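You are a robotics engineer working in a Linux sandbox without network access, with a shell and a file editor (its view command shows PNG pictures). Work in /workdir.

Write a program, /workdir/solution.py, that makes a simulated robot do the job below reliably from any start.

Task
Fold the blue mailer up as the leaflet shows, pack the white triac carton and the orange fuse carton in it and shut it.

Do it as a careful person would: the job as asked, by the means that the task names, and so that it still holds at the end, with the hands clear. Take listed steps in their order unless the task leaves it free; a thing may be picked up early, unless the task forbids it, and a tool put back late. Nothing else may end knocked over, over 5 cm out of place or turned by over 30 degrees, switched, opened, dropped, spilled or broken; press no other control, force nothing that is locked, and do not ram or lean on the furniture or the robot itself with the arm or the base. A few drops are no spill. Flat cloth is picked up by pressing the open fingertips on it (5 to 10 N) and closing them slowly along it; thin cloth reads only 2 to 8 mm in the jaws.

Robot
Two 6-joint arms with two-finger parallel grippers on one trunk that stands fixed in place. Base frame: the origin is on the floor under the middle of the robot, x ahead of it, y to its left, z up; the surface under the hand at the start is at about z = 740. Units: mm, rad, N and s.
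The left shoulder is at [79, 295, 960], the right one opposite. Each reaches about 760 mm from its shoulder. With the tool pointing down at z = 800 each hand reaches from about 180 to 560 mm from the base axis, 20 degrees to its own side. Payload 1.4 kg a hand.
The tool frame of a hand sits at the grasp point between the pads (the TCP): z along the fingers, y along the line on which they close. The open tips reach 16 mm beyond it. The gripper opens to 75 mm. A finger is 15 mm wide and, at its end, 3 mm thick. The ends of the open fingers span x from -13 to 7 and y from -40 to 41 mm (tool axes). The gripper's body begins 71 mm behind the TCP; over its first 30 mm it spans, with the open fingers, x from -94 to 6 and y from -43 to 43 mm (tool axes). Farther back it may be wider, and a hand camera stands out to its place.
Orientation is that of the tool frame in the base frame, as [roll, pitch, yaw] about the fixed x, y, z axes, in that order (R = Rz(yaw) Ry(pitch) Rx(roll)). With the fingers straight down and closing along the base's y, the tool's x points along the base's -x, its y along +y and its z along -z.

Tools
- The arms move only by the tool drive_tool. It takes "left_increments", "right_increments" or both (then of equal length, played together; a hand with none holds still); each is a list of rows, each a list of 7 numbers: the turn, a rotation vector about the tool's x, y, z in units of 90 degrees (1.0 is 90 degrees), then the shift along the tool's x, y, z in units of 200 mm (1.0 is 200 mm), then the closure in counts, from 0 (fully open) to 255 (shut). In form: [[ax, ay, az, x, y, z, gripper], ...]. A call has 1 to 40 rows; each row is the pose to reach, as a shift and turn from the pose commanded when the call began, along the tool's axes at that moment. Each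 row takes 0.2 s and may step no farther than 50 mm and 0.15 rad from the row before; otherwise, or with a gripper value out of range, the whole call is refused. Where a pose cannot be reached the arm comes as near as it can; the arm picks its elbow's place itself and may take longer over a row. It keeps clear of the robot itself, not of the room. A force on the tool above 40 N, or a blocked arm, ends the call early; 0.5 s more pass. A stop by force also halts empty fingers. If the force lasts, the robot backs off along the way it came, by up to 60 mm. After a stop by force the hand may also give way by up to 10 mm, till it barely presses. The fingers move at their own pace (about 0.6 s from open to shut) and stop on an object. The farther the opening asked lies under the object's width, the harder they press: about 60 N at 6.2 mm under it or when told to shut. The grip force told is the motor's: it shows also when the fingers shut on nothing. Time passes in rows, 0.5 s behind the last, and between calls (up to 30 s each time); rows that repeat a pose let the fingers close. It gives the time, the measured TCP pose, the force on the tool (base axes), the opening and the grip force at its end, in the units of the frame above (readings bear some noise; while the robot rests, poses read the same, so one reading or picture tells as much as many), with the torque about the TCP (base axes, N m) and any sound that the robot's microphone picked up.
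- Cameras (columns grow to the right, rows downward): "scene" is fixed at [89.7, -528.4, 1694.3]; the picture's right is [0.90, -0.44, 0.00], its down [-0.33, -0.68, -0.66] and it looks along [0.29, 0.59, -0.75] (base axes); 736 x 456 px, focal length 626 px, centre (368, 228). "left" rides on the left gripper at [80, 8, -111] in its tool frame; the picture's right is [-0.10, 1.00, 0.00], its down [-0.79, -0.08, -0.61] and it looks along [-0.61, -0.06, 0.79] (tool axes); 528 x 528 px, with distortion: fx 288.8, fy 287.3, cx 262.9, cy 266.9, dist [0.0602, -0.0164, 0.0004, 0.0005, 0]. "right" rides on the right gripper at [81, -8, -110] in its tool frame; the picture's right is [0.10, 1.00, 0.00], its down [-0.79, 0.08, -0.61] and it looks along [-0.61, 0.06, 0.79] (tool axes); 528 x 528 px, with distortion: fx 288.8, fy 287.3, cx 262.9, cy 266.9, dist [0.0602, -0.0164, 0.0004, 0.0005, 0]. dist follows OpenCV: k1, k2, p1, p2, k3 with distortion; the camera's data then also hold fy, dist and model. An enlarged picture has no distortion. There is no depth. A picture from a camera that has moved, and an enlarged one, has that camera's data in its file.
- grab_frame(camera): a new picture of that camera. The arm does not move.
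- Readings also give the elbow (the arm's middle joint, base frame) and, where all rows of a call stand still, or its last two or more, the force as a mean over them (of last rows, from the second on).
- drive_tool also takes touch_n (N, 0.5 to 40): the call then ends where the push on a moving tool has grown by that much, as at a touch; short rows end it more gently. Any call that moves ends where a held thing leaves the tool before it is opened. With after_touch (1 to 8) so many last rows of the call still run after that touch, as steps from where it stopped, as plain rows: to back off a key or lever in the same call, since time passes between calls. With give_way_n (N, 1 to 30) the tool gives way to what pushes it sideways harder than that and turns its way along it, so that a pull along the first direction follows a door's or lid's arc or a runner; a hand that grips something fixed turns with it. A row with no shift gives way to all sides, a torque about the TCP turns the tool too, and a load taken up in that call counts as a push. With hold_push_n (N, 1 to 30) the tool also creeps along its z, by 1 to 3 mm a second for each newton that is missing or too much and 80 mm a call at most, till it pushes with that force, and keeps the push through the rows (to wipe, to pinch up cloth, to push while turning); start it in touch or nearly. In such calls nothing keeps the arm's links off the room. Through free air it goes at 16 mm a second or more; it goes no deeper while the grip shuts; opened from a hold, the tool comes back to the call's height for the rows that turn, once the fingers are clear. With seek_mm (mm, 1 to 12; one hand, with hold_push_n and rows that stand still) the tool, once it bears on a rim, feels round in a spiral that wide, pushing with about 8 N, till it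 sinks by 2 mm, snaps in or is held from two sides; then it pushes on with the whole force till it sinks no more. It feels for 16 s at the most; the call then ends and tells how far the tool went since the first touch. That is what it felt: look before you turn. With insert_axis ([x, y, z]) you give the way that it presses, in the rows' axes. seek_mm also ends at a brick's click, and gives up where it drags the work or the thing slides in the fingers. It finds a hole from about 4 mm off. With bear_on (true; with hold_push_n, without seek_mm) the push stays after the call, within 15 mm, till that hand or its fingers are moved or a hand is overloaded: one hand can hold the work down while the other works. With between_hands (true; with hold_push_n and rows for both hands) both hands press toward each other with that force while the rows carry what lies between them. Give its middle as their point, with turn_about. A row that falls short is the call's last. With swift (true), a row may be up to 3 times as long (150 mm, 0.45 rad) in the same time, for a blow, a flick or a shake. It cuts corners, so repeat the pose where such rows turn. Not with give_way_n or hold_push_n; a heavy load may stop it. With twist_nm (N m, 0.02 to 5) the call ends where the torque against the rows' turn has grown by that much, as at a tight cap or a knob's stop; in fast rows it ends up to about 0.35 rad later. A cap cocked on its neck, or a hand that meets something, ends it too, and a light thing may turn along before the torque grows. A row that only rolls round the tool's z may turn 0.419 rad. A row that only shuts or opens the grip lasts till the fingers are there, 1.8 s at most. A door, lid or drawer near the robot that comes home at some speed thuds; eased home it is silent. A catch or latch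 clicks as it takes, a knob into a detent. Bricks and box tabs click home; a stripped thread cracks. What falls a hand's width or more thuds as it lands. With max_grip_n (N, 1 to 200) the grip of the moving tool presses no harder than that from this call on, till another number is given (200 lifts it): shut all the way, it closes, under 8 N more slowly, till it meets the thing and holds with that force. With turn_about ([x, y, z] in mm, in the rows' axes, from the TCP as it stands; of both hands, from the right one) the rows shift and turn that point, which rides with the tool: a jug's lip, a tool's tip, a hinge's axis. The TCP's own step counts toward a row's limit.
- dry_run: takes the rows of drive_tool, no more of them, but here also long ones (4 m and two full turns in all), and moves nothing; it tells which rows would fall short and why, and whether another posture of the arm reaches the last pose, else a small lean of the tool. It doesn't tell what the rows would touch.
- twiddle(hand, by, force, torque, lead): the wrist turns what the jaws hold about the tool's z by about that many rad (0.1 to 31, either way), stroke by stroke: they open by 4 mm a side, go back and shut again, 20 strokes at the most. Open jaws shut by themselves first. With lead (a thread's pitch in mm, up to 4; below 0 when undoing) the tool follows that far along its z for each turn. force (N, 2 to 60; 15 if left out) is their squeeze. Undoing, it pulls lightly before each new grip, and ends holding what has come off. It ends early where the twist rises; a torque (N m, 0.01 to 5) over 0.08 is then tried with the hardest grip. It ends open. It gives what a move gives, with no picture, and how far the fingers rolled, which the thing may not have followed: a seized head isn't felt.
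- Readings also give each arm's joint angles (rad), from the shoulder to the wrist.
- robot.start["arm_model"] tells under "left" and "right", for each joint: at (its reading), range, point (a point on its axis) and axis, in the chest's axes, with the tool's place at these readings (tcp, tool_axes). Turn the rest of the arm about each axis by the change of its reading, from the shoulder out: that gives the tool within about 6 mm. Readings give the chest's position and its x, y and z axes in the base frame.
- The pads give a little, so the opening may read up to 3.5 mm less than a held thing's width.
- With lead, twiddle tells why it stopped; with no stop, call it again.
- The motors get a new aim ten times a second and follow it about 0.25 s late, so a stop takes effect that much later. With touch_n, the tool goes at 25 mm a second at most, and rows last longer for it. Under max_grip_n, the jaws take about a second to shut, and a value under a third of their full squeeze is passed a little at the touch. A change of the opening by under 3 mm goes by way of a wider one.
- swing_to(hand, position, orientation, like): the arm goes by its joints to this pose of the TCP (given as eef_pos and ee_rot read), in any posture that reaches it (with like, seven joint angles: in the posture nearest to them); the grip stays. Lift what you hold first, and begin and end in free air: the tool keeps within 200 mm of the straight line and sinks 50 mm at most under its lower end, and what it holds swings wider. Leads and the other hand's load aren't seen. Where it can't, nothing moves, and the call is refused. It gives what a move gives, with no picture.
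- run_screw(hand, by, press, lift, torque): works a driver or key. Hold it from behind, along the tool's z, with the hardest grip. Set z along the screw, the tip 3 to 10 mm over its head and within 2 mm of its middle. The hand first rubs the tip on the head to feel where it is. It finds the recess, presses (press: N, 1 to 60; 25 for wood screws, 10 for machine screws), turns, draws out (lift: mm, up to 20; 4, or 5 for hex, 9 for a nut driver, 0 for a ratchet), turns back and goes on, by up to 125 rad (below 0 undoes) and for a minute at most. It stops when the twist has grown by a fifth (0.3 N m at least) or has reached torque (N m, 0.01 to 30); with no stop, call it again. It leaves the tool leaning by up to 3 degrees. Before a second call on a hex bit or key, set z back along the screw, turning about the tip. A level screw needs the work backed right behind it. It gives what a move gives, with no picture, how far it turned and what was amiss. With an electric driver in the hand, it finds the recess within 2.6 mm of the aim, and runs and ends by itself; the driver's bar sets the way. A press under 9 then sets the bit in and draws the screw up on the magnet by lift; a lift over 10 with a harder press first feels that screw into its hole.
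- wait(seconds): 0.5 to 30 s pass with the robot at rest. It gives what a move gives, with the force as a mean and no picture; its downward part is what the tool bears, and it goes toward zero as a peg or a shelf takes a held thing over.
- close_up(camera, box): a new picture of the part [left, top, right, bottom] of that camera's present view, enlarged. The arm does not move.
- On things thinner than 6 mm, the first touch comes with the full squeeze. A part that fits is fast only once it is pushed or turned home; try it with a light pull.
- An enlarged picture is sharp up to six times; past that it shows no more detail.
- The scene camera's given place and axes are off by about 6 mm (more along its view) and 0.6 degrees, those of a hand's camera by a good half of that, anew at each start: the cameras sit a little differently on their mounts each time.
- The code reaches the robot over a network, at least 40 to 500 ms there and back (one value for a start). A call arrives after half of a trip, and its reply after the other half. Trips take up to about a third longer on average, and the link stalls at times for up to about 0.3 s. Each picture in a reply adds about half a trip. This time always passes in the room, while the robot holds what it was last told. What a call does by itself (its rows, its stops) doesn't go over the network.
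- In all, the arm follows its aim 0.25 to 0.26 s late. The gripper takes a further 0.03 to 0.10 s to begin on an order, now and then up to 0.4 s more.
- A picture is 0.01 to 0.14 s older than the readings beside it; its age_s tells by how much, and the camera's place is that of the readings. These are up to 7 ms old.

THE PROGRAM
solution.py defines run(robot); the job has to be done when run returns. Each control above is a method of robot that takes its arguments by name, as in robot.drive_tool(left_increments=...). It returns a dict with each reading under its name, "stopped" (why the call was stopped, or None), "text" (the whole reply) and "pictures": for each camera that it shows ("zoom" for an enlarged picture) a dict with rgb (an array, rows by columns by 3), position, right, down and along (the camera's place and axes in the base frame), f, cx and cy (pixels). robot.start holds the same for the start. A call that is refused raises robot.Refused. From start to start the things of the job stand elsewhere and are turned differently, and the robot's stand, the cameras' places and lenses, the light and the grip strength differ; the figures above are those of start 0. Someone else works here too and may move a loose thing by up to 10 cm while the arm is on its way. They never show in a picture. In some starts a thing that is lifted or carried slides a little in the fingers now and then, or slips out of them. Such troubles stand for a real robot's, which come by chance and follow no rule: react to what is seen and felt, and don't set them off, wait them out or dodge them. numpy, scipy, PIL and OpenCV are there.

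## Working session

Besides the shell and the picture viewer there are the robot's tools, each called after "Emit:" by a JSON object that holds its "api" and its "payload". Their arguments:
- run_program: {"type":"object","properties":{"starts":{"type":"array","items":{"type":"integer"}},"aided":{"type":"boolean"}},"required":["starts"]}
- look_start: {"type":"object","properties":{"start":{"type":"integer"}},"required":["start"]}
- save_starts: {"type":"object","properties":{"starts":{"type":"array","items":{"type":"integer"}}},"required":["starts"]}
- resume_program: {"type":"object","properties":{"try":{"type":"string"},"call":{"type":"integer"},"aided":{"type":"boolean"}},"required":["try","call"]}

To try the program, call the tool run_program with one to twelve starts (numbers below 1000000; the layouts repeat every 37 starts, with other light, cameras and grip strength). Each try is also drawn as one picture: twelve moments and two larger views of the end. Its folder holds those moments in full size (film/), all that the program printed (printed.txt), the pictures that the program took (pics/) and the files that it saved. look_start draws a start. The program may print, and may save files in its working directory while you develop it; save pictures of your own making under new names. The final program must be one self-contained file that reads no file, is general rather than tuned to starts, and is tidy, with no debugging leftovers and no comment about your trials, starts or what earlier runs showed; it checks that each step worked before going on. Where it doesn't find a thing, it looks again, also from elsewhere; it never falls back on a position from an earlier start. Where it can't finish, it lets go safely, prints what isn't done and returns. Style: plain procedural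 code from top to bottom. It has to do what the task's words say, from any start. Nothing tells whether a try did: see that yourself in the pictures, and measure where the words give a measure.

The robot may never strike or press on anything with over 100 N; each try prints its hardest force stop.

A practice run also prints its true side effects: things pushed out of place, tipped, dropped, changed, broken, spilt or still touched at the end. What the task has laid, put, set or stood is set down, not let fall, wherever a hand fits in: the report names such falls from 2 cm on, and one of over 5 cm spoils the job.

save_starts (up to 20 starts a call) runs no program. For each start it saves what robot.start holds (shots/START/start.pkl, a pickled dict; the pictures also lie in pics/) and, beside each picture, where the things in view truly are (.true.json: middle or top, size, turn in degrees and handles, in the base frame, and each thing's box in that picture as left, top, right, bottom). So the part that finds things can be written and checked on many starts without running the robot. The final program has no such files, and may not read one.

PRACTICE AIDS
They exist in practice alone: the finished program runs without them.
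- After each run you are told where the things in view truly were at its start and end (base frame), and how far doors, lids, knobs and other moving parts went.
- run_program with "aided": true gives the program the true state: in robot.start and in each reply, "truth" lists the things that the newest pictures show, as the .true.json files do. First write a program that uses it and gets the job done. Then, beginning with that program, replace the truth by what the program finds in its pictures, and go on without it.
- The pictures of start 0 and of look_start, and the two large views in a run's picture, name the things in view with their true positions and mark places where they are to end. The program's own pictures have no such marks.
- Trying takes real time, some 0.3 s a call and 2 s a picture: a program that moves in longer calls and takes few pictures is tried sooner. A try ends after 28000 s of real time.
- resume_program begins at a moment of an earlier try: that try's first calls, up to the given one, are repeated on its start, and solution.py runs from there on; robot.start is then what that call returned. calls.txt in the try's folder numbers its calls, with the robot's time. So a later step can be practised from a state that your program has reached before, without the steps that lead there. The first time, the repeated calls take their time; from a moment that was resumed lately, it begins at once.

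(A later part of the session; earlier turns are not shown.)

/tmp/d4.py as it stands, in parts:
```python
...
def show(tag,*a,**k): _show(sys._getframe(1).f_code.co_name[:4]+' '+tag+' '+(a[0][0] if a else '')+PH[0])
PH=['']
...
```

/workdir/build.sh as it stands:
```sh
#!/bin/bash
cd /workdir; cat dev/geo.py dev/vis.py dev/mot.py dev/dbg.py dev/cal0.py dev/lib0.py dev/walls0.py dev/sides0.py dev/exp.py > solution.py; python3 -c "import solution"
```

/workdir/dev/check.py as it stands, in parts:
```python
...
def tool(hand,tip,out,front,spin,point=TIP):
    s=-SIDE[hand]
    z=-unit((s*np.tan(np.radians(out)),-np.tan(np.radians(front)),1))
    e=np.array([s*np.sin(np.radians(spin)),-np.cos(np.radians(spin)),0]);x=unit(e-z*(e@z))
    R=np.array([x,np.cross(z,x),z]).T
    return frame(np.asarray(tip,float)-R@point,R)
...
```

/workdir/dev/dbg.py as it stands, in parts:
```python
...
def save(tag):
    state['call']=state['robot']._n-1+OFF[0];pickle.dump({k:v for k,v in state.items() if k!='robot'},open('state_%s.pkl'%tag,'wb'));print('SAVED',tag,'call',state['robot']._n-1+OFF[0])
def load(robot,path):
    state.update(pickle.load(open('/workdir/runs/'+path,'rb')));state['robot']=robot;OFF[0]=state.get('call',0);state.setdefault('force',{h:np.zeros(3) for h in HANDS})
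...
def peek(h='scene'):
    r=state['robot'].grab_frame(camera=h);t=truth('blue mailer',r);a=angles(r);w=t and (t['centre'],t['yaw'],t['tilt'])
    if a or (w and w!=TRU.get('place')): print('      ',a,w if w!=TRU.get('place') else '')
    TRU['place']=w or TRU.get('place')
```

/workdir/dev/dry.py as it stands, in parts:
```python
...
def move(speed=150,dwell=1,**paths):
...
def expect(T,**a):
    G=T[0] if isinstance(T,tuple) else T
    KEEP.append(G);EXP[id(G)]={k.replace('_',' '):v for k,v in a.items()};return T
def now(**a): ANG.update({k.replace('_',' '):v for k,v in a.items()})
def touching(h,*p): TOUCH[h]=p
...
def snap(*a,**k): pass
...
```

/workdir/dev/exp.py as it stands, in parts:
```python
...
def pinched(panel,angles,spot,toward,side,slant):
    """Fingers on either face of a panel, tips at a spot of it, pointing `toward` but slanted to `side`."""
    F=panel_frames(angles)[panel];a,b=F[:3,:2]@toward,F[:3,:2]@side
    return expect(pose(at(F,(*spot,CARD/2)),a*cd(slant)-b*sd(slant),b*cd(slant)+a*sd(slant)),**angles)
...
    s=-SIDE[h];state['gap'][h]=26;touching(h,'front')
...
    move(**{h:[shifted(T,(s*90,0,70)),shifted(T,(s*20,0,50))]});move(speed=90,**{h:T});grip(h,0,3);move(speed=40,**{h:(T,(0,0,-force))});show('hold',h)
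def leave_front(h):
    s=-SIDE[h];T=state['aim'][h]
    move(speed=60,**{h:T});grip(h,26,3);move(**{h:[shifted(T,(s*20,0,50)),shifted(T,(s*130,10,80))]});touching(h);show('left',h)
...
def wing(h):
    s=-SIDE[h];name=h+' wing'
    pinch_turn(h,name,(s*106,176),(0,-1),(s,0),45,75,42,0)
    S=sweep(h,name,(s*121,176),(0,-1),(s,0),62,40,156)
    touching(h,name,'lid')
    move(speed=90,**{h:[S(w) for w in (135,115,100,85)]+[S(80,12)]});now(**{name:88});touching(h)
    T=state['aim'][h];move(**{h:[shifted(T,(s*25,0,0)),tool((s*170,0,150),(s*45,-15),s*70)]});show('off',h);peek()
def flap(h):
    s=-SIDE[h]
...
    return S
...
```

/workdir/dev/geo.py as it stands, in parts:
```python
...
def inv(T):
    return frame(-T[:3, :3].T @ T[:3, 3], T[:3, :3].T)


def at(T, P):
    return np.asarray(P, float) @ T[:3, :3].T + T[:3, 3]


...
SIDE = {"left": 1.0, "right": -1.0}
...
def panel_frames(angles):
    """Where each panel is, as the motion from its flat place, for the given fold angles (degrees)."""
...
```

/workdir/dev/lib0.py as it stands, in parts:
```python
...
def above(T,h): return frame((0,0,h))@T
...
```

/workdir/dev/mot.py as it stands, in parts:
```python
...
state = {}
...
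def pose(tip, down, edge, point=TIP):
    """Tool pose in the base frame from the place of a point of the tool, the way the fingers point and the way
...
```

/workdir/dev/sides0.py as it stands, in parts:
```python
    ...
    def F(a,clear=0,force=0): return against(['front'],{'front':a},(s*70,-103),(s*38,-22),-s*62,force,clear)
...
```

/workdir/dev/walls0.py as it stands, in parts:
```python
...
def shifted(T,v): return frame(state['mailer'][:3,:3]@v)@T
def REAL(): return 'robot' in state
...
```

```bash
cd /workdir; cat dev/sides0.py dev/exp.py dev/vis.py
```

```text
def OTHER(h): return 'left' if h=='right' else 'right'
def hold_floor(h,X=62,force=25):
    s=-SIDE[h];state['gap'][h]=0
    T=tool((s*X,22,CARD+1),(s*40,-18),s*84)
    move(**{h:[shifted(T,(s*90,-28,90)),shifted(T,(s*35,-14,45)),back_off(T,12)]})
    move(speed=40,**{h:[(T,(0,0,-2)),(T,(0,0,-force))]});show('hold',h)
def let_go(h):
    s=-SIDE[h];T=state['aim'][h]
    move(**{h:[above(T,2),shifted(T,(s*35,-14,45)),shifted(T,(s*100,-28,90))]})
def ears(h,W={'front':88,'back':88}):
    s=-SIDE[h];state['gap'][h]=0
    for end,t in (('back',1),('front',-1)):
        name=h+' '+end+' ear';touching(h,name)
        def E(e,clear=0,force=0,r=130):
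            lean=(s*np.interp(e,[100,142],[38,44]),-np.interp(e,[100,142],[22,36] if t>0 else [21,19]))
            return against([name],{**W,name:e},(s*r,t*(56.5+22)),lean,-s*np.interp(e,[100,142],[62,65] if t>0 else [62,52]),force,clear)
        T=E(-18,10)[0]
        move(**{h:[shifted(T,(s*50,0,25)),T]});show('pre',h)
        move(speed=80,**{h:[E(e,0,f) for e,f in ((-5,1),(15,2.5),(30,3),(50,2),(70,1.5),(90,1.5),(110,1.5),(125,1.5),(138,1.5),(148,1.5))]});show('e140',h)
        move(speed=60,dwell=15,**{h:E(148,0,1.5)});peek()
        move(speed=120,**{h:[E(e) for e in (125,110,95,80)]+[E(80,12)]})
        touching(h);T=state['aim'][h];move(**{h:shifted(T,(s*35,0,45))});show('off',h)
    now(**{h+' front ear':85,h+' back ear':85})
def upright(h):
    s=-SIDE[h];touching(h,'front')
    def F(a,clear=0,force=0): return against(['front'],{'front':a},(s*70,-103),(s*38,-22),-s*62,force,clear)
    T=F(76,8)[0]
    move(**{h:[shifted(T,(s*20,0,40)),T]});move(speed=60,dwell=3,**{h:F(97,0,0.7)});show('front',h);peek()
    move(**{h:[F(86,12),shifted(T,(s*70,0,40))]});touching(h,h+' wing')
    def B(a,clear=0,force=0): return against([h+' wing'],{'back':a},(s*118,180),(s*50,8),0,force,clear)
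    T=B(76,10)[0];now(back=87)
    move(**{h:[tool((s*180,20,120),(s*50,0),0),shifted(T,(s*50,0,10)),T]});move(speed=70,dwell=3,**{h:B(96,0,0.3)});show('back',h);peek()
    move(**{h:[B(85,10),shifted(T,(s*60,0,10)),tool((s*200,0,110),(s*30,-10),0)]});touching(h);show('off',h);resync();peek()
def side(h):
    s=-SIDE[h];u=np.array([-s,0,0.]);e=(0,-1,0);inner=h+' inner';touching(h,inner,h+' outer',h+' top')
    P=scoop(h,(s*220.2,0),u,e);peek()
    sign=np.sign(P[1])
    def S(o,t,i,tilt,force,gap,d=17):
        ang={h+' outer':o,h+' top':t,inner:i};F=panel_frames(ang)[inner];phi=max(o+t+i,90-tilt)
        tip=at(F,(s*220.2,0,0))+d*np.array([-s*cd(phi),0,-sd(phi)])
        return expect((slanted(tip,u,e,0,30,tilt,np.array([1.5,sign*gap/2,16])),force*F[:3,2],gap),**ang)
    move(speed=70,**{h:[S(o,t,t,tilt,f,g) for o,t,tilt,f,g in ((12,5,35,1.5,60),(22,9,35,2.5,60),(32,9,35,2.5,50),(45,5,32,1.2,40),(60,4,22,1,30),(75,4,12,1,30),(88,4,8,1.5,30))]});show('o90',h);snap('o90',(s*60,0,50),130)
    def L(x,z,gap,tilt,force):
        return (slanted((s*x,0,z),u,e,0,33,tilt,np.array([1.5,-sign*gap/2,16])),np.array([s*force[0],0,force[1]]),gap)
    move(**{h:[L(100,105,24,15,(0,0)),L(125,92,24,25,(0,0)),L(150,72,24,35,(0,0))]});now(**{h+' outer':45,h+' top':0,inner:0});T=back_off(state['aim'][h],45)
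    move(**{h:[T,shifted(T,(s*50,0,0)),L(200,72,30,35,(0,0))]});show('around',h);peek()
    def K(o,t,i,tilt,force,gap,d=14):
        ang={h+' outer':o,h+' top':t,inner:i};F=panel_frames(ang)[inner]
        p=at(F,(s*(220.2-d),0,-1.8));f=force*F[:3,2]
        return expect(L(s*p[0],p[2],gap,tilt,(s*f[0],f[2])),**ang)
    move(speed=90,**{h:[K(o,t,t,tilt,f,g) for o,t,tilt,f,g in ((45,2,45,0.5,30),(60,4,40,1,40),(75,4,32,1,55),(88,4,25,1.5,66))]});show('again',h);peek()
    move(speed=50,**{h:[K(90,t,i,15,f,66) for t,i,f in ((12,10,3),(24,18,5.5))]});show('t24',h);peek()
    move(speed=50,**{h:[K(90,t,i,tilt,f,66) for t,i,tilt,f in ((36,18,10,5),(50,10,5,3),(64,8,0,2.5),(80,8,-4,2.5))]});show('t80',h);snap('t80',(s*60,0,50),130)
    for x,z,gap,tilt,f in ((43,52,62,-3,(1,-4)),(46,40,54,0,(0,-3)),(58,30,40,0,(0,-1.5)),(70,26,28,0,(0,-1)),(80,26,16,0,(0,-1))):
        now(**{h+' outer':90,h+' top':90,inner:np.degrees(np.arctan2(62-z,86-x))})
        move(speed=40,**{h:L(x,z,gap,tilt,f)});show('sq%d'%x,h);peek()
    now(**{inner:90})
    save('sq80');wipe(h)
def wipe(h,N=10):
    s=-SIDE[h];T=slanted((s*90,3,28),(-s,0,0),(0,-1,0),0,33,0,TIP)
    move(speed=40,**{h:(T,(0,0,0),14)});grip(h,0,6,max_grip_n=N);show('sq',h);peek()
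    for f in (10,18,26):
        move(speed=40,**{h:(T,(0,0,-f))});show('wipe %d'%f,h);peek()
    move(speed=60,**{h:above(T,-12)});grip(h,0,3,max_grip_n=200);show('full',h);peek()
def press_top(h,force=14):
    s=-SIDE[h];state['gap'][h]=0;touching(h,h+' top',h+' inner',h+' outer')
    T=tool((s*88.5,0,64),(s*8,-22),s*85)
    move(**{h:[above(T,40),above(T,10)]})
    for f in (5,force+6):
        move(speed=40,**{h:(T,(0,0,-f))});show('top %d'%f,h);peek(h)
    move(**{h:above(T,30)});show('top',h);peek(h)
def clamp(h,force=12):
    s=-SIDE[h];state['gap'][h]=30;touching(h,h+' top',h+' inner',h+' outer',h+' front ear',h+' back ear')
    T=slanted((s*90,3,16),(-s,0,0),(0,-1,0),0,33,0,TIP)
    move(**{h:[back_off(T,75)]});move(speed=90,**{h:T});grip(h,0);move(speed=40,**{h:(T,(0,0,-force))});show('clamp',h)
def unclamp(h):
    s=-SIDE[h];T=state['aim'][h]
    move(speed=60,**{h:T});grip(h,26,3);U=frame((0,0,0))@T;U[2,3]=TABLE+95;U=shifted(U,(0,-15,0));move(**{h:[U,shifted(U,(s*100,0,15))]});touching(h);show('unclamp',h)
BOX={'front':87,'back':89,'right outer':90,'right top':82,'right inner':97,'right front ear':90,'right back ear':90,'left outer':90,'left top':82,'left inner':97,'left front ear':90,'left back ear':90}
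def pinched(panel,angles,spot,toward,side,slant):
    """Fingers on either face of a panel, tips at a spot of it, pointing `toward` but slanted to `side`."""
    F=panel_frames(angles)[panel];a,b=F[:3,:2]@toward,F[:3,:2]@side
    return expect(pose(at(F,(*spot,CARD/2)),a*cd(slant)-b*sd(slant),b*cd(slant)+a*sd(slant)),**angles)
def hold_front(h,force=10,x=27,slant=47):
    s=-SIDE[h];state['gap'][h]=26;touching(h,'front')
    T=pinched('front',{'front':87},(s*x,-85),(0,1),(s,0),slant)
    move(**{h:[shifted(T,(s*90,0,70)),shifted(T,(s*20,0,50))]});move(speed=90,**{h:T});grip(h,0,3);move(speed=40,**{h:(T,(0,0,-force))});show('hold',h)
def leave_front(h):
    s=-SIDE[h];T=state['aim'][h]
    move(speed=60,**{h:T});grip(h,26,3);move(**{h:[shifted(T,(s*20,0,50)),shifted(T,(s*130,10,80))]});touching(h);show('left',h)
def pinch_turn(h,name,spot,toward,side,slant,peak,rest,lid):
    state['gap'][h]=40;touching(h,name)
    def W(w): return pinched(name,{'back':88,'lid':np.interp(w,[0,27,60],[0,lid,0]),name:w},spot,toward,side,slant)
    T=W(0);move(**{h:[shifted(back_off(T,70),(0,-15,0)),back_off(T,50)]});move(speed=90,**{h:T});show('pre',h);grip(h,0,3)
    move(speed=80,**{h:[W(w) for w in (10,20,27)]});show('w27',h);peek()
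    move(speed=80,dwell=3,**{h:[W(w) for w in np.linspace(38,peak,5)]});show('peak',h);peek()
    move(speed=120,**{h:[W(w) for w in np.linspace(peak,rest,4)[1:]]});grip(h,30,3)
    move(**{h:back_off(state['aim'][h],45)});show('off',h);peek()
def sweep(h,name,spot,toward,side,slant,rest,peak,tilt=10,give=0):
    def S(w,clear=0,force=0,behind=9,out=0,bend=0):
        ang={'back':87+min(bend,4),'lid':max(bend-4,0),name:w};F=panel_frames(ang)[name];lid=panel_frames(ang)['lid']
        R=(inv(state['mailer'])@pinched(name,{**ang,name:tilt},spot,toward,side,slant))[:3,:3]
        p=at(F,(*(np.array(spot)+out*np.array(toward)),-clear-1.8*(w<90)));gap=max(at(inv(lid),p)[2]+behind,0)
        return expect((pose(p,R[:,2],R[:,0],np.array([1.5,np.sign(R[:,1]@lid[:3,2])*gap/2,16])),force*F[:3,2],gap),**ang)
    T=S(rest-8,10);U=back_off(T[0],45)
    move(**{h:[(U,(0,0,0),T[2]),T]});show('behind',h);peek()
    def bent(w): return S(w,0,2,bend=give*np.interp(w,[45,70,90,115],[1,0.8,0.5,0]))
    move(speed=70,**{h:[S(rest,0,1,bend=give/2),bent(rest+5),bent(rest+15)]});show('s60',h);peek()
    move(speed=70,**{h:[bent(w) for w in (76,90)]});show('s90',h);peek()
    move(speed=70,**{h:[bent(w) for w in np.linspace(90,min(peak,135),4)[1:]]});show('s135',h);peek()
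    if peak>135: move(speed=50,dwell=15,**{h:S(peak,0,0,0)});show('squeezed',h);peek()
    return S
def wing(h):
    s=-SIDE[h];name=h+' wing'
    pinch_turn(h,name,(s*106,176),(0,-1),(s,0),45,75,42,0)
    S=sweep(h,name,(s*121,176),(0,-1),(s,0),62,40,156)
    touching(h,name,'lid')
    move(speed=90,**{h:[S(w) for w in (135,115,100,85)]+[S(80,12)]});now(**{name:88});touching(h)
    T=state['aim'][h];move(**{h:[shifted(T,(s*25,0,0)),tool((s*170,0,150),(s*45,-15),s*70)]});show('off',h);peek()
def flap(h):
    s=-SIDE[h]
    pinch_turn(h,'flap',(s*46,250),(0,-1),(s,0),42,80,42,10)
    S=sweep(h,'flap',(s*30,271),(0,-1),(s,0),35,42,120,0,19)
    return S
def shut(h='left',o='right'):
    s=-SIDE[h];touching(h,'lid','flap')
    def V(a,lean,f,force=(1.5,0),gap=None,slant=35,r=84):
        ang={'back':min(91,87+a),'lid':max(a-4,0),'flap':f};F=panel_frames(ang);n=F['lid'][:3,2]
        R=(inv(state['mailer'])@pinched('lid',{'back':90,'lid':lean},(0,0),(0,-1),(s,0),slant))[:3,:3]
        across=R[:,1]*np.sign(R[:,1]@n);p=at(F['lid'],(s*32,118.4+r,0));m=F['flap'][:3,2]
        gap=(at(F['flap'],(0,250,0))-p)@m/(across@m) if gap is None else gap
        return expect((pose(p,R[:,2],R[:,0],np.array([7,-np.sign(R[:,1]@n)*gap/2,16])),force[0]*n-force[1]*F['lid'][:3,1],gap),**ang)
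    move(speed=40,**{h:V(2,-5,125,(0,2))});show('V',h);peek();leave_front(o);save('V')
    for a,lean,force in ((10,0,(1.5,3.5)),(18,6,(3.5,5.5)),(28,14,(5.3,7)),(38,20,(4.5,5.5)),(48,26,(3,3)),(58,32,(2,1))):
        move(speed=60,**{h:V(a,lean,125,force)});show('l%d'%a,h);peek()
    move(speed=50,**{h:[V(68,36,120,(2,0)),V(76,40,116,(2.2,0))]});show('l72',h);peek();snap('l72',(0,0,60),140);save('l72')
    state['gap'][o]=0;touching(o,'lid')
    def P(a,clear=0,force=0): return against(['lid'],{'back':91,'lid':a},(-s*60,198),(-s*35,0),-s*70,force,clear)
    T=P(68,8)[0]
    move(**{o:[shifted(T,(-s*60,0,50)),shifted(T,(-s*10,0,20))]});move(speed=50,**{o:P(77,0,2.5)});show('on',o);peek()
    T=back_off(state['aim'][h],45);now(flap=100)
    move(speed=80,**{h:[T,shifted(T,(s*100,0,20))]});touching(h);show('away',h);peek();save('tucked')
    move(speed=50,**{o:[P(86,0,4)]});show('p86',o);peek()
    move(speed=50,**{o:[P(89,0,10)]});show('p90',o);peek()
    if REAL(): state['robot'].wait(seconds=5)
    move(speed=40,**{o:[P(89,0,0),P(85,0,0)]});show('up',o);peek();move(speed=60,**{o:[P(70,0,0),P(40,10,0)]});peek();show('end',o)
def run(robot):
    load(robot,'038_start15/state_wings.pkl');move(left=tool((-130,20,250),(-35,-10),-70));flap('left');shut();robot.wait(seconds=20);snap('shut',(0,0,60),140)
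# ---------------------------------------------------------------- seeing the flat blank and the fingers
def sample(image, uv):
    return cv2.remap(image, uv[..., 0].astype(np.float32), uv[..., 1].astype(np.float32), cv2.INTER_LINEAR,
                     borderMode=cv2.BORDER_CONSTANT, borderValue=(np.nan,) * 4)


def along_edges(corners, step, closed=True):
    """Evenly spread points on a polyline, with the direction of the line at each."""
    corners = np.array(corners, float)
    points, ways = [], []
    for a, b in list(zip(corners, np.roll(corners, -1, 0)))[:None if closed else -1]:
        n = int(np.linalg.norm(b - a) / step + 0.3)
        points += [a + (b - a) * (k + 0.5) / n for k in range(n)]
        ways += [unit(b - a)] * n if n else []
    return np.array(points), np.array(ways)


def blank_raster(scale):
    """The flat blank as a mask, and the function that gives the mask's pixels for points of the blank."""
    def pixels(P):
        return np.round((np.array(P)[..., :2] + (250, 170)) * scale).astype(np.int32)

    mask = np.zeros((int(500 * scale),) * 2, np.uint8)
    for panel in PANELS.values():
        cv2.fillPoly(mask, [pixels(panel[3])], 1)
    for slot in SLOTS:
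        cv2.fillPoly(mask, [pixels(slot)], 0)
    return mask, pixels


def blank_outline():
    """Points on the top of the flat blank's free edges, with their outward normals."""
    mask, pixels = blank_raster(4)
    points, normals = [], []
    for outline in [panel[3] for panel in PANELS.values()] + SLOTS:
        for p, way in zip(*along_edges(outline, 4.5)):
            for n in (np.array([way[1], -way[0]]), np.array([-way[1], way[0]])):
                u, v = pixels([p + n * d for d in (-1.2, 1.2, 2.5, 3.6)]).T
                if mask[v[0], u[0]] and not mask[v[1:], u[1:]].any():
                    points.append([*p, CARD])
                    normals.append([*n, 0])
    return np.array(points), np.array(normals)


BLANK_POINTS, BLANK_NORMALS = blank_outline()


def edge_lines(pic, seen, points, ways, outward):
    """Pixels of edge points and the picture's normals there, on the side that `outward` points to."""
    uv = project(pic, at(seen, points))
    t = project(pic, at(seen, points + 0.5 * ways)) - uv
    n = unit(np.stack([t[:, 1], -t[:, 0]], -1) + 1e-9)
    out = project(pic, at(seen, points + 0.5 * outward)) - uv
    return uv, n * np.where(np.sum(n * out, -1) < 0, -1, 1)[:, None]


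def best_offsets(score, offsets):
    """Place and height of each row's peak."""
    score = np.nan_to_num(score)
    rows, i = np.arange(len(score)), np.clip(score.argmax(1), 1, score.shape[1] - 2)
    a, b, c = score[rows, i - 1], score[rows, i], score[rows, i + 1]
    return offsets[i] + (offsets[1] - offsets[0]) * np.clip(0.5 * (a - c) / np.minimum(a - 2 * b + c, -1e-6), -1, 1), b


def fit_blank(pic, seen, reaches=(40, 30, 20, 12, 8, 5, 4, 3)):
    """Refines the flat blank's pose in the camera's frame. Gives it with its information matrix,
    the number of edge points that fit and their share of those found."""
    rgb = cv2.GaussianBlur(pic["rgb"].astype(np.float32), (0, 0), 0.6)
    for reach in reaches:
        uv, n = edge_lines(pic, seen, BLANK_POINTS, np.cross([0, 0, 1], BLANK_NORMALS), BLANK_NORMALS)
        s = np.arange(-reach - 3, reach + 3.1, 0.5)
        c = sample(rgb, uv[:, None] + n[:, None] * s[:, None])
        excess, light = c[..., 2] - c[..., 0], c.max(-1)
        blue = excess / (c[..., 2] + c[..., 0] + 20)
        score = ((excess[:, 5:-7] - excess[:, 7:-5]) * (blue[:, :-12] > 0.12) * (blue[:, 12:] < 0.1)
                 * (light[:, 12:] > 0.6 * light[:, :-12]) * np.exp(-(s[6:-6] / reach) ** 2 / 2))
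        offset, height = best_offsets(score, s[6:-6])
        ok = (height > 5) & (at(seen, BLANK_POINTS)[:, 2] > 20)
        if ok.sum() < 30:
            return seen, np.zeros((6, 6)), 0, 0.0
        goal = (uv + n * offset[:, None])[ok]

        def miss(v):
            return np.sum((project(pic, at(twist(v) @ seen, BLANK_POINTS[ok])) - goal) * n[ok], -1)

        fit = least_squares(lambda v: np.r_[miss(v), v[:3] * reach / 300], np.zeros(6), loss="cauchy",
                            f_scale=max(0.5, reach / 8), x_scale=[1, 1, 1, 0.005, 0.005, 0.005])
        seen = twist(fit.x) @ seen
    good = np.abs(fit.fun[:-3]) < 1
    return seen, fit.jac.T @ fit.jac, int(good.sum()), float(good.mean())


def fit_mount(pic, mount, image):
    """The hand camera's true place in the tool frame, from the outline of the open fingers in `image`."""
    points, ways, outward = [], [], []
    for s in (-1, 1):
        for line, out in (([(7, 23.3, -52), (7, 7.0, -13), (7, 1.8, 16)], (0, 1, 0)),
                          ([(7, 1.8, 15.8), (7, 0.8, 15.8)], (0, 0, 1)),
                          ([(7, 0.8, 16), (-4, 0, 16), (-20, 0.4, -1), (-43, 2.2, -25)], (0, -1, 0))):
            p, way = along_edges((np.array(line) + (0, 37.5, 0)) * (1, s, 1), 0.6 if out[2] else 2.5, False)
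            points, ways, outward = points + [p], ways + [way], outward + [np.tile(np.array(out) * (1, s, 1), (len(p), 1))]
    points, ways, outward = np.vstack(points), np.vstack(ways), np.vstack(outward)
    image = cv2.GaussianBlur(np.minimum(image, np.percentile(image[150:260], 30)).astype(np.float32), (0, 0), 0.7)
    shift = np.zeros(3)
    for reach in (20, 14, 8, 4, 3):
        uv, n = edge_lines(pic, inv(frame(shift) @ mount), points, ways, outward)
        s = np.arange(-reach - 1, reach + 1.1, 0.5)
        c = sample(image, uv[:, None] + n[:, None] * s[:, None])
        offset, height = best_offsets(c[:, 4:] - c[:, :-4], s[2:-2])
        ok = height > 0.4 * np.median(height)
        goal = (uv + n * offset[:, None])[ok]
        fit = least_squares(
            lambda v: np.sum((project(pic, at(inv(frame(v) @ mount), points[ok])) - goal) * n[ok], -1),
            shift, loss="cauchy", f_scale=max(0.5, reach / 8))
        shift = fit.x
    return shift, float(np.mean(np.abs(fit.fun) < 1))
```

```bash
cd /workdir; tail -70 runs/040_start15/printed.txt; ls runs/040_start15; cat dev/dry.py; cat /tmp/d4.py
```

```text
pre #285  l tip [-46.5  63.9 193.2] off [-0.5  0.7 -1.7] F [ 0.1  0.1 -0.4] gap 39.8 back=88 front=88 LfrontE=90 Linner=97 Lwing=94 lid=-2 RbackE=90 RfrontE=90 Rinner=97 Rwing=91 Router=90 Rtop=83
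w27 #287  l tip [-47.9  25.5 186. ] off [-1.9 -5.4 -3.9] F [ 1.9  3.1 -2.3] gap 2.2 Ltop=82 lid=14 flap=20
        ([404.0, 83.0, 742.0], -83.0, 0)
peak #289  l tip [-47.5  41.7 177. ] off [-1.5  0.3 -0.7] F [ 0.1  0.4 -0.3] gap 2.2 lid=2 flap=78
        ([404.0, 83.0, 741.0], -83.0, 0)
off #293  l tip [-75.5  14.4 214.1] off [0.6 1.6 2.3] F [-1.  -2.1  1.2] gap 30.0 flap=39
        ([403.0, 83.0, 742.0], -83.0, 0)
behind #295  l tip [-30.9  66.2 227.4] off [-0.9 -0.4 11.5] F [ 1.   0.1 -2.5] gap 23.0 
s60 #297  l tip [-31.2  10.5 193.9] off [-1.2 -0.2  1.7] F [ 0.8  0.2 -3.4] gap 43.7 back=91 lid=13 flap=56
s90 #299  l tip [-31.7  22.5 173.3] off [-1.7 -4.3  1. ] F [ 0.8  1.4 -3.9] gap 52.9 lid=8 flap=87
        ([403.0, 83.0, 741.0], -83.0, 0)
s135 #301  l tip [-31.5  43.9 155.4] off [-1.5 -7.   1.6] F [ 0.4  1.9 -3.1] gap 47.9 lid=-2 flap=119
V #303  l tip [-29.   35.1 152.3] off [-1.5 -7.   0.2] F [ 0.5  1.  -3.5] gap 38.1 lid=1 flap=121
left #307  r tip [159.5 -51.2 106.6] off [ 1.6 -3.1 -3.3] F [-0.5  0.5 -0.4] gap 26.0 LbackE=90
SAVED V call 307
l10 #308  l tip [-28.3  23.  145.8] off [-0.8 -6.  -4.2] F [-0.6 -0.8 -2.2] gap 33.9 Louter=90 lid=7 flap=128
        ([401.0, 82.0, 741.0], -83.0, 0)
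l18 #310  l tip [-29.7   5.9 139. ] off [ -2.2 -12.   -7.2] F [-0.7 -1.4 -3.6] gap 36.7 lid=14
        ([394.0, 82.0, 741.0], -82.0, 0)
l28 #312  l tip [-30.5 -11.4 127.3] off [ -3.  -16.  -11.9] F [-1.5 -1.7 -4.7] gap 33.3 lid=28 flap=132
        ([391.0, 82.0, 741.0], -82.0, 0)
   NOTE stopped in row 3 (left hand): the held thing left the tool; the commanded pose is now the measured one ['stopped in row 3 (left hand): the held thing left the tool; the commanded pose is now the measured one']
l38 #315  l tip [-32.6 -16.5 121. ] off [-5.1 -9.4 -9.7] F [-0.2 -0.3 -5.3] gap 29.4 lid=34 flap=138
        ([388.0, 82.0, 741.0], -82.0, 0)
l48 #317  l tip [-31.8 -24.1 113.2] off [-4.3 -6.6 -7. ] F [ 0.6  0.7 -3.9] gap 29.7 lid=40
        ([387.0, 82.0, 741.0], -82.0, 0)
l58 #319  l tip [-30.3 -27.6 107.7] off [-2.8 -1.6 -0.3] F [ 2.5  2.5 -5.8] gap 25.8 lid=46 flap=145
        ([386.0, 81.0, 741.0], -81.0, 0)
l72 #321  l tip [-29.  -40.4  81.4] off [-1.5 -2.5 -0.8] F [ 3.3  4.2 -8. ] gap 27.7 lid=68
  snap l72  ([386.0, 81.0, 741.0], -81.0, 0)
SAVED l72 call 323
   NOTE stopped in row 2 (left hand): the held thing left the tool; the commanded pose is now the measured one ['stopped in row 2 (left hand): the held thing left the tool; the commanded pose is now the measured one']
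on #326  r tip [ 63.8 -27.8  84.7] off [ 3.8 -6.3  0.1] F [-0.7  0.1 -2.3] gap 0.0 lid=74
        ([384.0, 82.0, 741.0], -81.0, 0)
away #328  l tip [-155.3  -62.3  130.2] off [-2.  -0.7 -0.2] F [ 3.9  7.4 -7.4] gap 30.0 lid=72
       flap=101 ([385.0, 88.0, 741.0], -85.0, 0)
SAVED tucked call 329
p86 #330  r tip [ 60.2 -29.8  71.1] off [ 0.2 -6.  -1.2] F [ 0.3  0.4 -3.2] gap 0.0 lid=84 flap=94
p90 #332  r tip [ 64.1 -32.   61.6] off [ 4.1 -7.8 -6.4] F [ 0.2  0.3 -7.7] gap 0.0 lid=91 flap=89
        ([384.0, 84.0, 741.0], -85.0, 0)
up #335  r tip [ 61.  -26.3  72.5] off [ 1.  -2.7 -1.2] F [-0.2  0.3  0.3] gap 0.0 lid=84 flap=95
        ([385.0, 85.0, 741.0], -85.0, 0)
end #338  r tip [ 61.   15.6 139. ] off [1.  0.3 5.1] F [-0.5 -0.  -1. ] gap 0.0 
  snap shut  ([385.0, 85.0, 741.0], -85.0, 0)
calls.txt
film
film.png
log.pkl
pics
printed.txt
s01_l72.png
s02_shut.png
solution.py
state_V.pkl
state_l72.pkl
state_tucked.pkl
import os;os.environ['OMP_NUM_THREADS']=os.environ['OPENBLAS_NUM_THREADS']='1'
# offline: plays stage functions with perfect arms, reports joint margin, arm distance, guard and panel clearances per tag
import sys
C={};exec(open('/workdir/dev/check.py').read(),C)
exec(open('/workdir/solution.py').read())
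np.set_printoptions(precision=0,suppress=True,linewidth=170)
REC={};ORDER=[];CUR={};ANG={};TOUCH={'left':(),'right':()}
def check_now(moving):
    ps=[]
    for h in HANDS:
        o,p,q=C['clear'](state['mailer'],h,inv(state['mailer'])@state['aim'][h],state['gap'][h],ANG,TOUCH[h]);ps.append(p)
        j=np.r_[q-Q_LOW,Q_HIGH-q]
        if j.min()*100<=o['joint']+1e-6: o['q%d'%(j.argmin()%6)]=o.pop('joint')
        mine=['finger-'+C['short'](n) for n in TOUCH[h]];o={k:v for k,v in o.items() if not (k in mine and v>4.5)}
        for k,v in o.items(): CUR[h[0]+':'+k]=min(CUR.get(h[0]+':'+k,999),v)
    CUR['arms']=min(CUR.get('arms',999),C['apart'](*ps))
def move(speed=150,dwell=1,**paths):
    rows={}
    for h,stops in paths.items():
        stops=stops if isinstance(stops,list) else [stops];T=state['aim'][h];rows[h]=[];g=state['gap'][h]
        for s in stops:
            G=s[0] if isinstance(s,tuple) else s
            r=spread(T,[G],speed*0.2,min(0.12,speed*0.002));T=G
            g1=s[2] if isinstance(s,tuple) and len(s)>2 else g
            rows[h]+=[(x,EXP.get(id(G)) if x is r[-1] else None,round(g+(g1-g)*(i+1)/len(r))) for i,x in enumerate(r)];g=g1
    n=max(len(r) for r in rows.values())
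    for k in range(n):
        ex=None;arc=False
        for h,r in rows.items():
            state['aim'][h],e,state['gap'][h]=r[min(k,len(r)-1)];ex=ex or e;arc=arc or any(x[1] for x in r)
        if ex: ANG.update(ex)
        if ex or (not arc and (k%max(1,int(100/speed))==0 or k==n-1)): check_now(rows)
    return True
EXP={};KEEP=[]
def expect(T,**a):
    G=T[0] if isinstance(T,tuple) else T
    KEEP.append(G);EXP[id(G)]={k.replace('_',' '):v for k,v in a.items()};return T
def now(**a): ANG.update({k.replace('_',' '):v for k,v in a.items()})
def touching(h,*p): TOUCH[h]=p
def swing(h,T): state['aim'][h]=T;check_now([h])
def grip(h,gap,rows=4,**o): state['gap'][h]=max(gap,0);check_now([h]);return True
def show(tag,*a,**k):
    if tag not in REC: REC[tag]={};ORDER.append(tag)
    for k,v in CUR.items(): REC[tag][k]=min(REC[tag].get(k,999),v)
    CUR.clear()
def snap(*a,**k): pass
hsnap=save=resync=peek=snap
def dry(fn,places=None,angles={},n=4):
    REC.clear();ORDER.clear()
    for M in places or C['PLACES']:
        ANG.clear();ANG.update(angles);TOUCH.update(left=(),right=())
        state.update(mailer=M,aim={h:rest_pose(h) for h in HANDS},gap={h:75 for h in HANDS},force={h:np.zeros(3) for h in HANDS})
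        fn();show('end')
    for t in ORDER: print('%-12s'%t,'  '.join('%s %.0f'%kv for kv in sorted(REC[t].items(),key=lambda kv:kv[1])[:n]))
exec(open('/workdir/dev/dry.py').read())
_show=show
def show(tag,*a,**k): _show(sys._getframe(1).f_code.co_name[:4]+' '+tag+' '+(a[0][0] if a else '')+PH[0])
PH=['']
def f():
    state['aim']={h:tool((-SIDE[h]*190,-20,130),(-SIDE[h]*30,-20),0) for h in HANDS};PH[0]=''
    hold_front('left');wing('right');leave_front('left');hold_front('right');wing('left');PH[0]='F'
    move(left=tool((-130,20,250),(-35,-10),-70));flap('left');PH[0]='S';shut()
dry(f,angles=BOX)
```

View /workdir/start0/pics/000_scene.png

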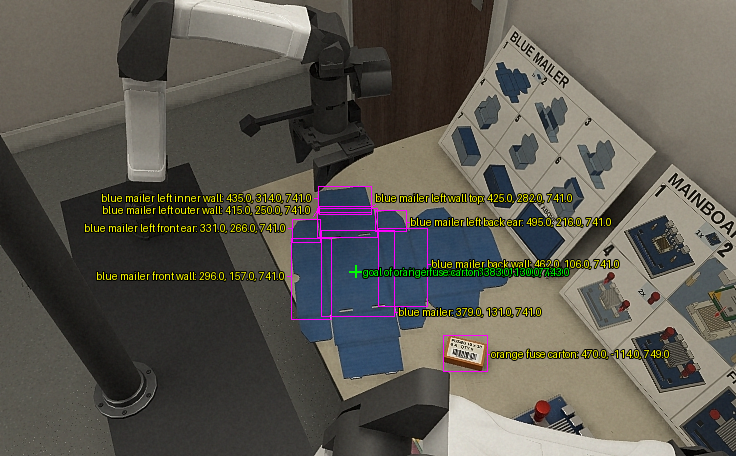

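```bash
cd /workdir; cat dev/check.py | head -110; python3 - <<'E'
import pickle
s=pickle.load(open('/workdir/shots/15/start.pkl','rb'))
import json,glob
for f in glob.glob('/workdir/shots/15/pics/*scene*.true.json'):
    for t in json.load(open(f)) if isinstance(json.load(open(f)),list) else json.load(open(f)).get('things',[]):
        print(t)
E
```

```text
import os;os.environ['OMP_NUM_THREADS']=os.environ['OPENBLAS_NUM_THREADS']='1'
# offline reach / clearance checker (development only)
exec(open('/workdir/dev/geo.py').read())
from scipy.spatial.distance import cdist
np.set_printoptions(precision=0,suppress=True,linewidth=170)
TIP=np.array([1.5,0,16.])
def seg(a,b,r=0,step=7):
    a,b=np.array(a,float),np.array(b,float);n=max(2,int(np.linalg.norm(b-a)/step)+1)
    return [(*(a+(b-a)*t),r) for t in np.linspace(0,1,n)]
def poly(P,r=0): return [p for a,b in zip(P,P[1:]) for p in seg(a,b,r)]
_G={}
def gripper(gap):
    if gap in _G: return _G[gap]
    f=[]
    for s in (-1,1):
        g=gap/2
        for line in ([(7,0,16),(7,0,-63)],[(7,1.8,16),(7,7,-13),(7,23.3,-52),(7,23.3,-63)],
                     [(-4,0,16),(-43,2,-25),(-72,2,-45),(-94,2,-51),(-94,2,-63)],[(-4,1.8,16),(-12,7,-13),(-30,23,-52),(-94,12,-58)],[(-43,6,-25),(-30,23,-52)]):
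            f+=poly([(x,s*(g+y),z) for x,y,z in line])
    b=[]
    for z in (-63,-87): b+=poly([(6,-43,z),(6,43,z),(-95,43,z),(-95,-43,z),(6,-43,z)])
    b+=seg((-44,0,-100),(-44,0,-166),29,15)
    c=seg((-16,0,-120),(70,0,-120),9,12)+[(86,0,-120,24)]
    _G[gap]=(np.array(f),np.array(b),np.array(c));return _G[gap]
def body(hand,T,gap):
    q,m=joints_for(hand,T);fr=arm_frames(hand,q)
    parts={}
    for n,p in zip(('finger','rails','cam'),gripper(gap)): parts[n]=np.c_[at(T,p[:,:3]),p[:,3]]
    parts['wrist']=np.array(seg(at(fr[3],(235,0,250)),at(fr[3],(310,0,250)),31,15)+seg(at(fr[3],(300,0,250)),at(fr[3],(265,0,324)),30,15)+seg(at(fr[2],(265,0,324)),at(fr[2],(20,0,324)),33,25))
    G=at(T,(-44,0,-70));S=[at(fr[1],(20,0,0)),at(fr[2],(20,0,264)),at(fr[3],(265,0,324)),at(fr[4],(265,0,250)),G]
    global CAPS;CAPS=np.array([p for a,b in zip(S,S[1:]) for p in seg(a,b,76,20)]+seg(G,T[:3,3],48,15))
    return parts,q,m
def poly_dist(P,outline):
    O=np.array(outline,float);A,B=O,np.roll(O,-1,0);d=B-A
    t=np.clip(((P[:,None,:2]-A)*d).sum(-1)/np.maximum((d*d).sum(-1),1e-9),0,1)
    e=np.linalg.norm(P[:,None,:2]-A-t[...,None]*d,axis=-1).min(1)
    y=P[:,None,1];cross=((A[:,1]>y)!=(B[:,1]>y))&(P[:,None,0]<A[:,0]+(y-A[:,1])*d[:,0]/np.where(d[:,1]==0,1e-9,d[:,1]))
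    e[cross.sum(1)%2==1]=0
    return np.hypot(e,np.maximum(np.abs(P[:,2]-CARD/2)-CARD/2,0))
def short(n): return n.replace('left ','L').replace('right ','R').replace(' ','')
_F={}
BOX={n:(np.min(p[3],0),np.max(p[3],0)) for n,p in PANELS.items()}
def frames_for(angles):
    key=tuple(sorted(angles.items()))
    if key not in _F:
        W=about((0,56.5,1.45),(1,0,0),-angles.get('tilt',0));_F[key]={k:inv(W@v) for k,v in panel_frames(angles).items()}
    return _F[key]
_C={}
def against_panels(pn,Q,r,tipish,fr,touch,out):
    for n,Fi in fr.items():
        if n not in touch and abs(Fi[2,2]-1)<1e-6 and abs(Fi[2,3])<1e-6: continue
        L=at(Fi,Q);lo,hi=BOX[n]
        rough=np.sqrt((np.maximum(np.maximum(lo-L[:,:2],L[:,:2]-hi),0)**2).sum(1)+np.maximum(np.abs(L[:,2]-CARD/2)-CARD/2,0)**2)-r
        if n in touch and pn=='finger': rough=np.where(tipish,99,rough)
        m=rough<min(45,rough.min()+15)
        if not m.any(): continue
        out[pn+'-'+short(n)]=(poly_dist(L[m],PANELS[n][3])-r[m]).min()+(6 if n in touch and pn=='finger' else 0)
def clear(M,hand,Tm,gap,angles,touch=(),near=22):
    T=M@Tm;parts,q,m=body(hand,T,gap);out={'joint':m*100};caps=CAPS
    fr=frames_for(angles);Mi=inv(M);key=(np.round(Tm,3).tobytes(),gap,id(fr),tuple(touch));known=key in _C
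    if len(_C)>5000: _C.clear();known=False
    own=_C.setdefault(key,{})
    for pn,P in parts.items():
        Q=at(Mi,P[:,:3]);r=P[:,3]
        tipish=(gripper(gap)[0][:,2]>16-near) if pn=='finger' else np.zeros(len(P),bool)
        if pn=='wrist': against_panels(pn,Q,r,tipish,fr,touch,out)
        elif not known: against_panels(pn,Q,r,tipish,fr,touch,own)
        out[pn+'-table']=np.where(tipish,99,Q[:,2]-r-3).min()
        dx=P[:,0]-165;dz=P[:,2]-858
        out[pn+'-guard']=(np.where((dx>0)&(dz>0),np.hypot(dx,dz),np.maximum(dx,dz))-r*0.7).min()
    parts['caps']=caps;out.update(own)
    return out,parts,q
def apart(pa,pb):
    def d(A,B): return (cdist(A[:,:3],B[:,:3])-A[:,None,3]-B[None,:,3]).min()
    A=np.vstack([v for k,v in pa.items() if k!='caps'])[::2];B=np.vstack([v for k,v in pb.items() if k!='caps'])[::2]
    return min(d(A,B)-10,d(pa['caps'],pb['caps']))
def tool(hand,tip,out,front,spin,point=TIP):
    s=-SIDE[hand]
    z=-unit((s*np.tan(np.radians(out)),-np.tan(np.radians(front)),1))
    e=np.array([s*np.sin(np.radians(spin)),-np.cos(np.radians(spin)),0]);x=unit(e-z*(e@z))
    R=np.array([x,np.cross(z,x),z]).T
    return frame(np.asarray(tip,float)-R@point,R)
PLACES=[frame((cx,cy,740),rz(yaw)) for cx,cy,yaw in ((370,70,-90),(392,70,-90),(370,135,-90),(392,135,-90))]
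def worst(hands,angles,places=PLACES):
    """hands: list of (hand,Tm,gap,touch)"""
    W={}
    for M in places:
        ps=[]
        for hand,Tm,gap,touch in hands:
            o,p,q=clear(M,hand,Tm,gap,angles,touch);ps.append(p)
            for k,v in o.items(): W[hand[0]+':'+k]=min(W.get(hand[0]+':'+k,999),v)
        if len(ps)==2: W['arms']=min(W.get('arms',999),apart(*ps))
    return sorted(W.items(),key=lambda kv:kv[1])
def report(tag,hands,angles,n=3):
    print('%-14s'%tag,'  '.join('%s %.0f'%kv for kv in worst(hands,angles)[:n]))
def on(panel,x,y,angles,off=0):
    return at(panel_frames(angles)[panel],(x,y,-off))
def search(make,angles,x0,spread=(12,12,25),n=120,cap=18,pull=0.03,seed=0):
    rng=np.random.default_rng(seed);x0=np.array(x0,float)
    def f(x):
        v=np.array([k[1] for k in worst(make(x),angles)]);return -np.log(np.exp(-np.minimum(v,cap+15)/3).sum()+np.exp(-cap/3))*3-pull*np.linalg.norm(x-x0)
    x,b=x0,f(x0)
    for i in range(n):
        y=x+rng.normal(0,1,len(x))*spread*(1-i/n*0.85);v=f(y)
        if v>b: x,b=y,v
    return np.round(x)
{'name': 'blue mailer', 'centre': [395.0, 89.0, 741.0], 'size': [186.0, 113.0, 3.0], 'yaw': -86.0, 'tilt': 0, 'foot_top_z': [740.0, 743.0], 'box': [311, 262, 369, 324]}
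{'name': 'white triac carton', 'centre': [431.0, -225.0, 749.0], 'size': [75.0, 48.0, 18.0], 'yaw': -122.0, 'tilt': 0, 'foot_top_z': [740.0, 758.0], 'box': [394, 199, 424, 221]}
{'name': 'blue mailer inside', 'top': [399.0, 89.0, 743.0], 'size': [142.0, 86.0], 'yaw': -86.0}
{'name': 'orange fuse carton', 'centre': [676.0, -140.0, 749.0], 'size': [66.0, 44.0, 18.0], 'yaw': 146.0, 'tilt': 0, 'foot_top_z': [740.0, 758.0], 'box': [318, 175, 336, 197]}
{'name': 'blue mailer front wall', 'centre': [309.0, 82.0, 741.0], 'moves': 'turns', 'axis': [-0.07, 1.0, 0.0], 'pivot': [339.0, 85.0, 741.0], 'now': -0.0, 'shut_open': [90.0, 0.0], 'box': [347, 296, 381, 337]}
{'name': 'scrap tray', 'centre': [385.0, -505.0, 751.0], 'size': [90.0, 75.0, 22.0], 'yaw': -90.0, 'tilt': 0, 'foot_top_z': [740.0, 762.0], 'box': [457, 147, 492, 177]}
{'name': 'blue mailer left front ear', 'centre': [302.0, 197.0, 741.0], 'handles': [[304.0, 217.0, 741.0]], 'moves': 'turns', 'axis': [1.0, 0.07, 0.0], 'pivot': [302.0, 172.0, 741.0], 'now': -0.0, 'shut_open': [90.0, 0.0], 'box': [336, 324, 365, 348]}
{'name': 'blue mailer right front ear', 'centre': [318.0, -32.0, 741.0], 'handles': [[324.0, -51.0, 741.0]], 'moves': 'turns', 'axis': [-1.0, -0.07, 0.0], 'pivot': [314.0, -7.0, 741.0], 'now': -0.0, 'shut_open': [90.0, 0.0], 'box': [390, 264, 400, 272]}
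{'name': 'blue mailer left outer wall', 'centre': [387.0, 212.0, 741.0], 'moves': 'turns', 'axis': [1.0, 0.07, 0.0], 'pivot': [389.0, 182.0, 741.0], 'now': -0.0, 'shut_open': [90.0, 0.0], 'box': [296, 303, 346, 343]}
{'name': 'blue mailer right outer wall', 'centre': [404.0, -35.0, 741.0], 'moves': 'turns', 'axis': [-1.0, -0.07, 0.0], 'pivot': [402.0, -5.0, 741.0], 'now': -0.0, 'shut_open': [90.0, 0.0], 'box': [383, 263, 396, 274]}
{'name': 'blue mailer left wall top', 'centre': [384.0, 246.0, 741.0], 'moves': 'turns', 'axis': [1.0, 0.07, 0.0], 'pivot': [384.0, 242.0, 741.0], 'now': 0.0, 'shut_open': [90.0, 0.0], 'box': [296, 320, 330, 344]}
{'name': 'blue mailer back wall', 'centre': [482.0, 95.0, 741.0], 'moves': 'turns', 'axis': [0.07, -1.0, 0.0], 'pivot': [452.0, 93.0, 741.0], 'now': -0.0, 'shut_open': [90.0, 0.0], 'box': [294, 252, 344, 302]}
{'name': 'cartridge fuse', 'centre': [419.0, -680.0, 751.0], 'size': [38.0, 10.0, 10.0], 'yaw': -90.0, 'tilt': 6, 'foot_top_z': [745.0, 756.0]}
{'name': 'blue mailer right wall top', 'centre': [407.0, -69.0, 741.0], 'moves': 'turns', 'axis': [-1.0, -0.07, 0.0], 'pivot': [407.0, -65.0, 741.0], 'now': 0.0, 'shut_open': [90.0, 0.0]}
{'name': 'blue mailer left back ear', 'centre': [473.0, 209.0, 741.0], 'handles': [[467.0, 228.0, 741.0]], 'moves': 'turns', 'axis': [1.0, 0.07, 0.0], 'pivot': [477.0, 184.0, 741.0], 'now': 0.0, 'shut_open': [90.0, 0.0], 'box': [287, 291, 311, 315]}
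{'name': 'fuse rest', 'centre': [440.0, -680.0, 745.0], 'size': [30.0, 75.0, 10.0], 'yaw': -90.0, 'tilt': 0, 'foot_top_z': [740.0, 750.0], 'box': [478, 117, 499, 133]}
```

```bash
cd /workdir; python3 - <<'E'
s=open('dev/exp.py').read()
i=s.index("def shut(")
s=s[:i]+'''def hold_top(h,force=22,y=0):
    s=-SIDE[h];state['gap'][h]=0;touching(h,h+' top',h+' inner',h+' outer')
    T=tool((s*89.5,y,64),(s*28,-10),0)
    move(**{h:[shifted(T,(s*50,-10,50)),above(T,10)]})
    move(speed=40,**{h:[(T,(0,0,-3)),(T,(0,0,-force))]});show('top',h);peek()
def leave_top(h):
    s=-SIDE[h];T=state['aim'][h]
    move(speed=60,**{h:above(T,3)});move(**{h:shifted(T,(s*80,-10,60))});touching(h);show('offtop',h)
def shut(h='left',o='right'):
    s=-SIDE[h];touching(h,'lid','flap')
    def V(a,lean,f,force=1.5,gap=None,slant=35,r=84):
        ang={'back':min(91,87+a),'lid':max(a-4,0),'flap':f};F=panel_frames(ang);n=F['lid'][:3,2]
        R=(inv(state['mailer'])@pinched('lid',{'back':90,'lid':lean},(0,0),(0,-1),(s,0),slant))[:3,:3]
        across=R[:,1]*np.sign(R[:,1]@n);p=at(F['lid'],(s*22,118.4+r,0));m=F['flap'][:3,2]
        gap=(at(F['flap'],(0,250,0))-p)@m/(across@m) if gap is None else gap
        return expect((pose(p,R[:,2],R[:,0],np.array([7,-np.sign(R[:,1]@n)*gap/2,16])),force*n,gap),**ang)
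    move(speed=40,**{h:V(2,-5,116,0)});show('V',h);peek();save('V')
    for a,lean,force in ((10,0,1.5),(18,6,3),(28,14,4.5),(38,20,4),(48,26,2.5),(58,30,1.5),(66,32,1.5),(74,32,1.5)):
        move(speed=60,**{h:V(a,lean,116,force)});show('l%d'%a,h);peek()
    snap('l70',(0,0,60),140);save('l70')
    move(speed=50,**{h:[V(75,16,104,1.5,40),V(76,10,101,1.5,58)]});show('open',h);peek()
    move(speed=50,**{h:[V(84,10,95,3,58)]});show('p80',h);peek()
    move(speed=50,**{h:[V(93,10,90,4,58)]});show('p89',h);peek()
    move(speed=50,**{h:[V(93,10,90,10,58)]});show('p90',h);peek()
    if REAL(): state['robot'].wait(seconds=5)
    move(speed=40,**{h:[V(93,10,90,0,58),V(88,10,90,0,58)]});show('up',h);peek();T=state['aim'][h];move(speed=60,**{h:above(T,60)});peek();show('end',h)
def run(robot):
    load(robot,'038_start15/state_wings.pkl');leave_front('right');hold_top('right');move(left=tool((-130,20,250),(-35,-10),-70));flap('left');shut();leave_top('right');robot.wait(seconds=20);snap('shut',(0,0,60),140)
'''
s=s.replace("35,42,120,0,19)","35,42,116,0,19)")
open('dev/exp.py','w').write(s)
s=open('/tmp/d4.py').read()
s=s.replace("hold_front('left');wing('right');leave_front('left');hold_front('right');wing('left');PH[0]='F'","now(**{'left wing':90,'right wing':90});hold_top('right');PH[0]='F'")
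open('/tmp/d5.py','w').write(s)
E
./build.sh; time python3 /tmp/d5.py
```

```text
hold top r   r:rails-Rwing 9  r:rails-lid 11  r:finger-Rwing 14  r:finger-Rfrontear 14
pinc pre lF  l:q3 0  r:rails-Rwing 9  r:rails-lid 11  r:finger-Rfrontear 14
pinc w27 lF  r:rails-Rwing 8  r:rails-lid 10  r:finger-Rwing 13  r:finger-Rfrontear 14
pinc peak lF l:q3 4  r:rails-Rwing 9  r:rails-lid 10  r:finger-Rfrontear 14
pinc off lF  r:rails-Rwing 9  r:rails-lid 11  r:finger-Rfrontear 14  r:finger-Rwing 15
swee behind lF r:rails-Rwing 9  r:rails-lid 11  r:finger-Rfrontear 14  r:finger-Rbackear 15
swee s60 lF  r:rails-Rwing 7  r:rails-lid 9  r:finger-Rwing 10  r:finger-Rfrontear 14
swee s90 lF  r:rails-Rwing 8  l:finger-lid 9  r:rails-lid 10  r:finger-Rwing 12
swee s135 lF r:rails-Rwing 8  l:finger-lid 9  r:rails-lid 10  r:finger-Rwing 14
shut V lS    r:rails-Rwing 9  r:rails-lid 11  r:rails-flap 14  r:finger-Rfrontear 14
shut l10 lS  r:rails-Rwing 8  r:rails-lid 10  r:rails-flap 13  r:finger-Rwing 13
shut l18 lS  r:rails-Rwing 8  r:rails-lid 9  r:finger-Rwing 10  r:rails-flap 12
shut l28 lS  r:rails-Rwing 7  r:finger-Rwing 8  r:rails-lid 8  r:rails-flap 11
shut l38 lS  r:finger-Rwing 5  r:rails-lid 6  r:rails-Rwing 10  r:rails-flap 11
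shut l48 lS  r:finger-Rwing 4  r:rails-lid 13  r:finger-Rfrontear 14  r:rails-flap 16
shut l58 lS  r:finger-Rwing 4  r:finger-Rfrontear 14  r:finger-lid 14  r:finger-Rbackear 16
shut l66 lS  r:finger-Rwing 4  r:finger-lid 12  r:finger-Rfrontear 14  r:finger-Rbackear 16
shut l74 lS  r:finger-Rwing 4  r:finger-lid 10  r:finger-Rfrontear 14  r:finger-Rbackear 16
shut open lS r:finger-Rwing 4  r:finger-lid 9  r:finger-Rfrontear 14  r:finger-Rbackear 16
shut p80 lS  r:finger-Rwing 4  r:finger-lid 7  r:finger-Rfrontear 14  r:finger-Rbackear 16
shut p89 lS  r:finger-Rwing 5  r:finger-lid 5  r:finger-Rfrontear 14  r:finger-Rbackear 16
shut p90 lS  r:finger-Rwing 5  r:finger-lid 5  r:finger-Rfrontear 14  r:finger-Rbackear 16
shut up lS   r:finger-Rwing 4  r:finger-lid 5  r:finger-Rfrontear 14  r:finger-Rbackear 16
shut end lS  r:finger-Rwing 4  r:finger-lid 6  r:finger-Rfrontear 14  r:finger-Rbackear 16
dry end S    
real	0m1.451s
user	0m1.396s
sys	0m0.052s
```

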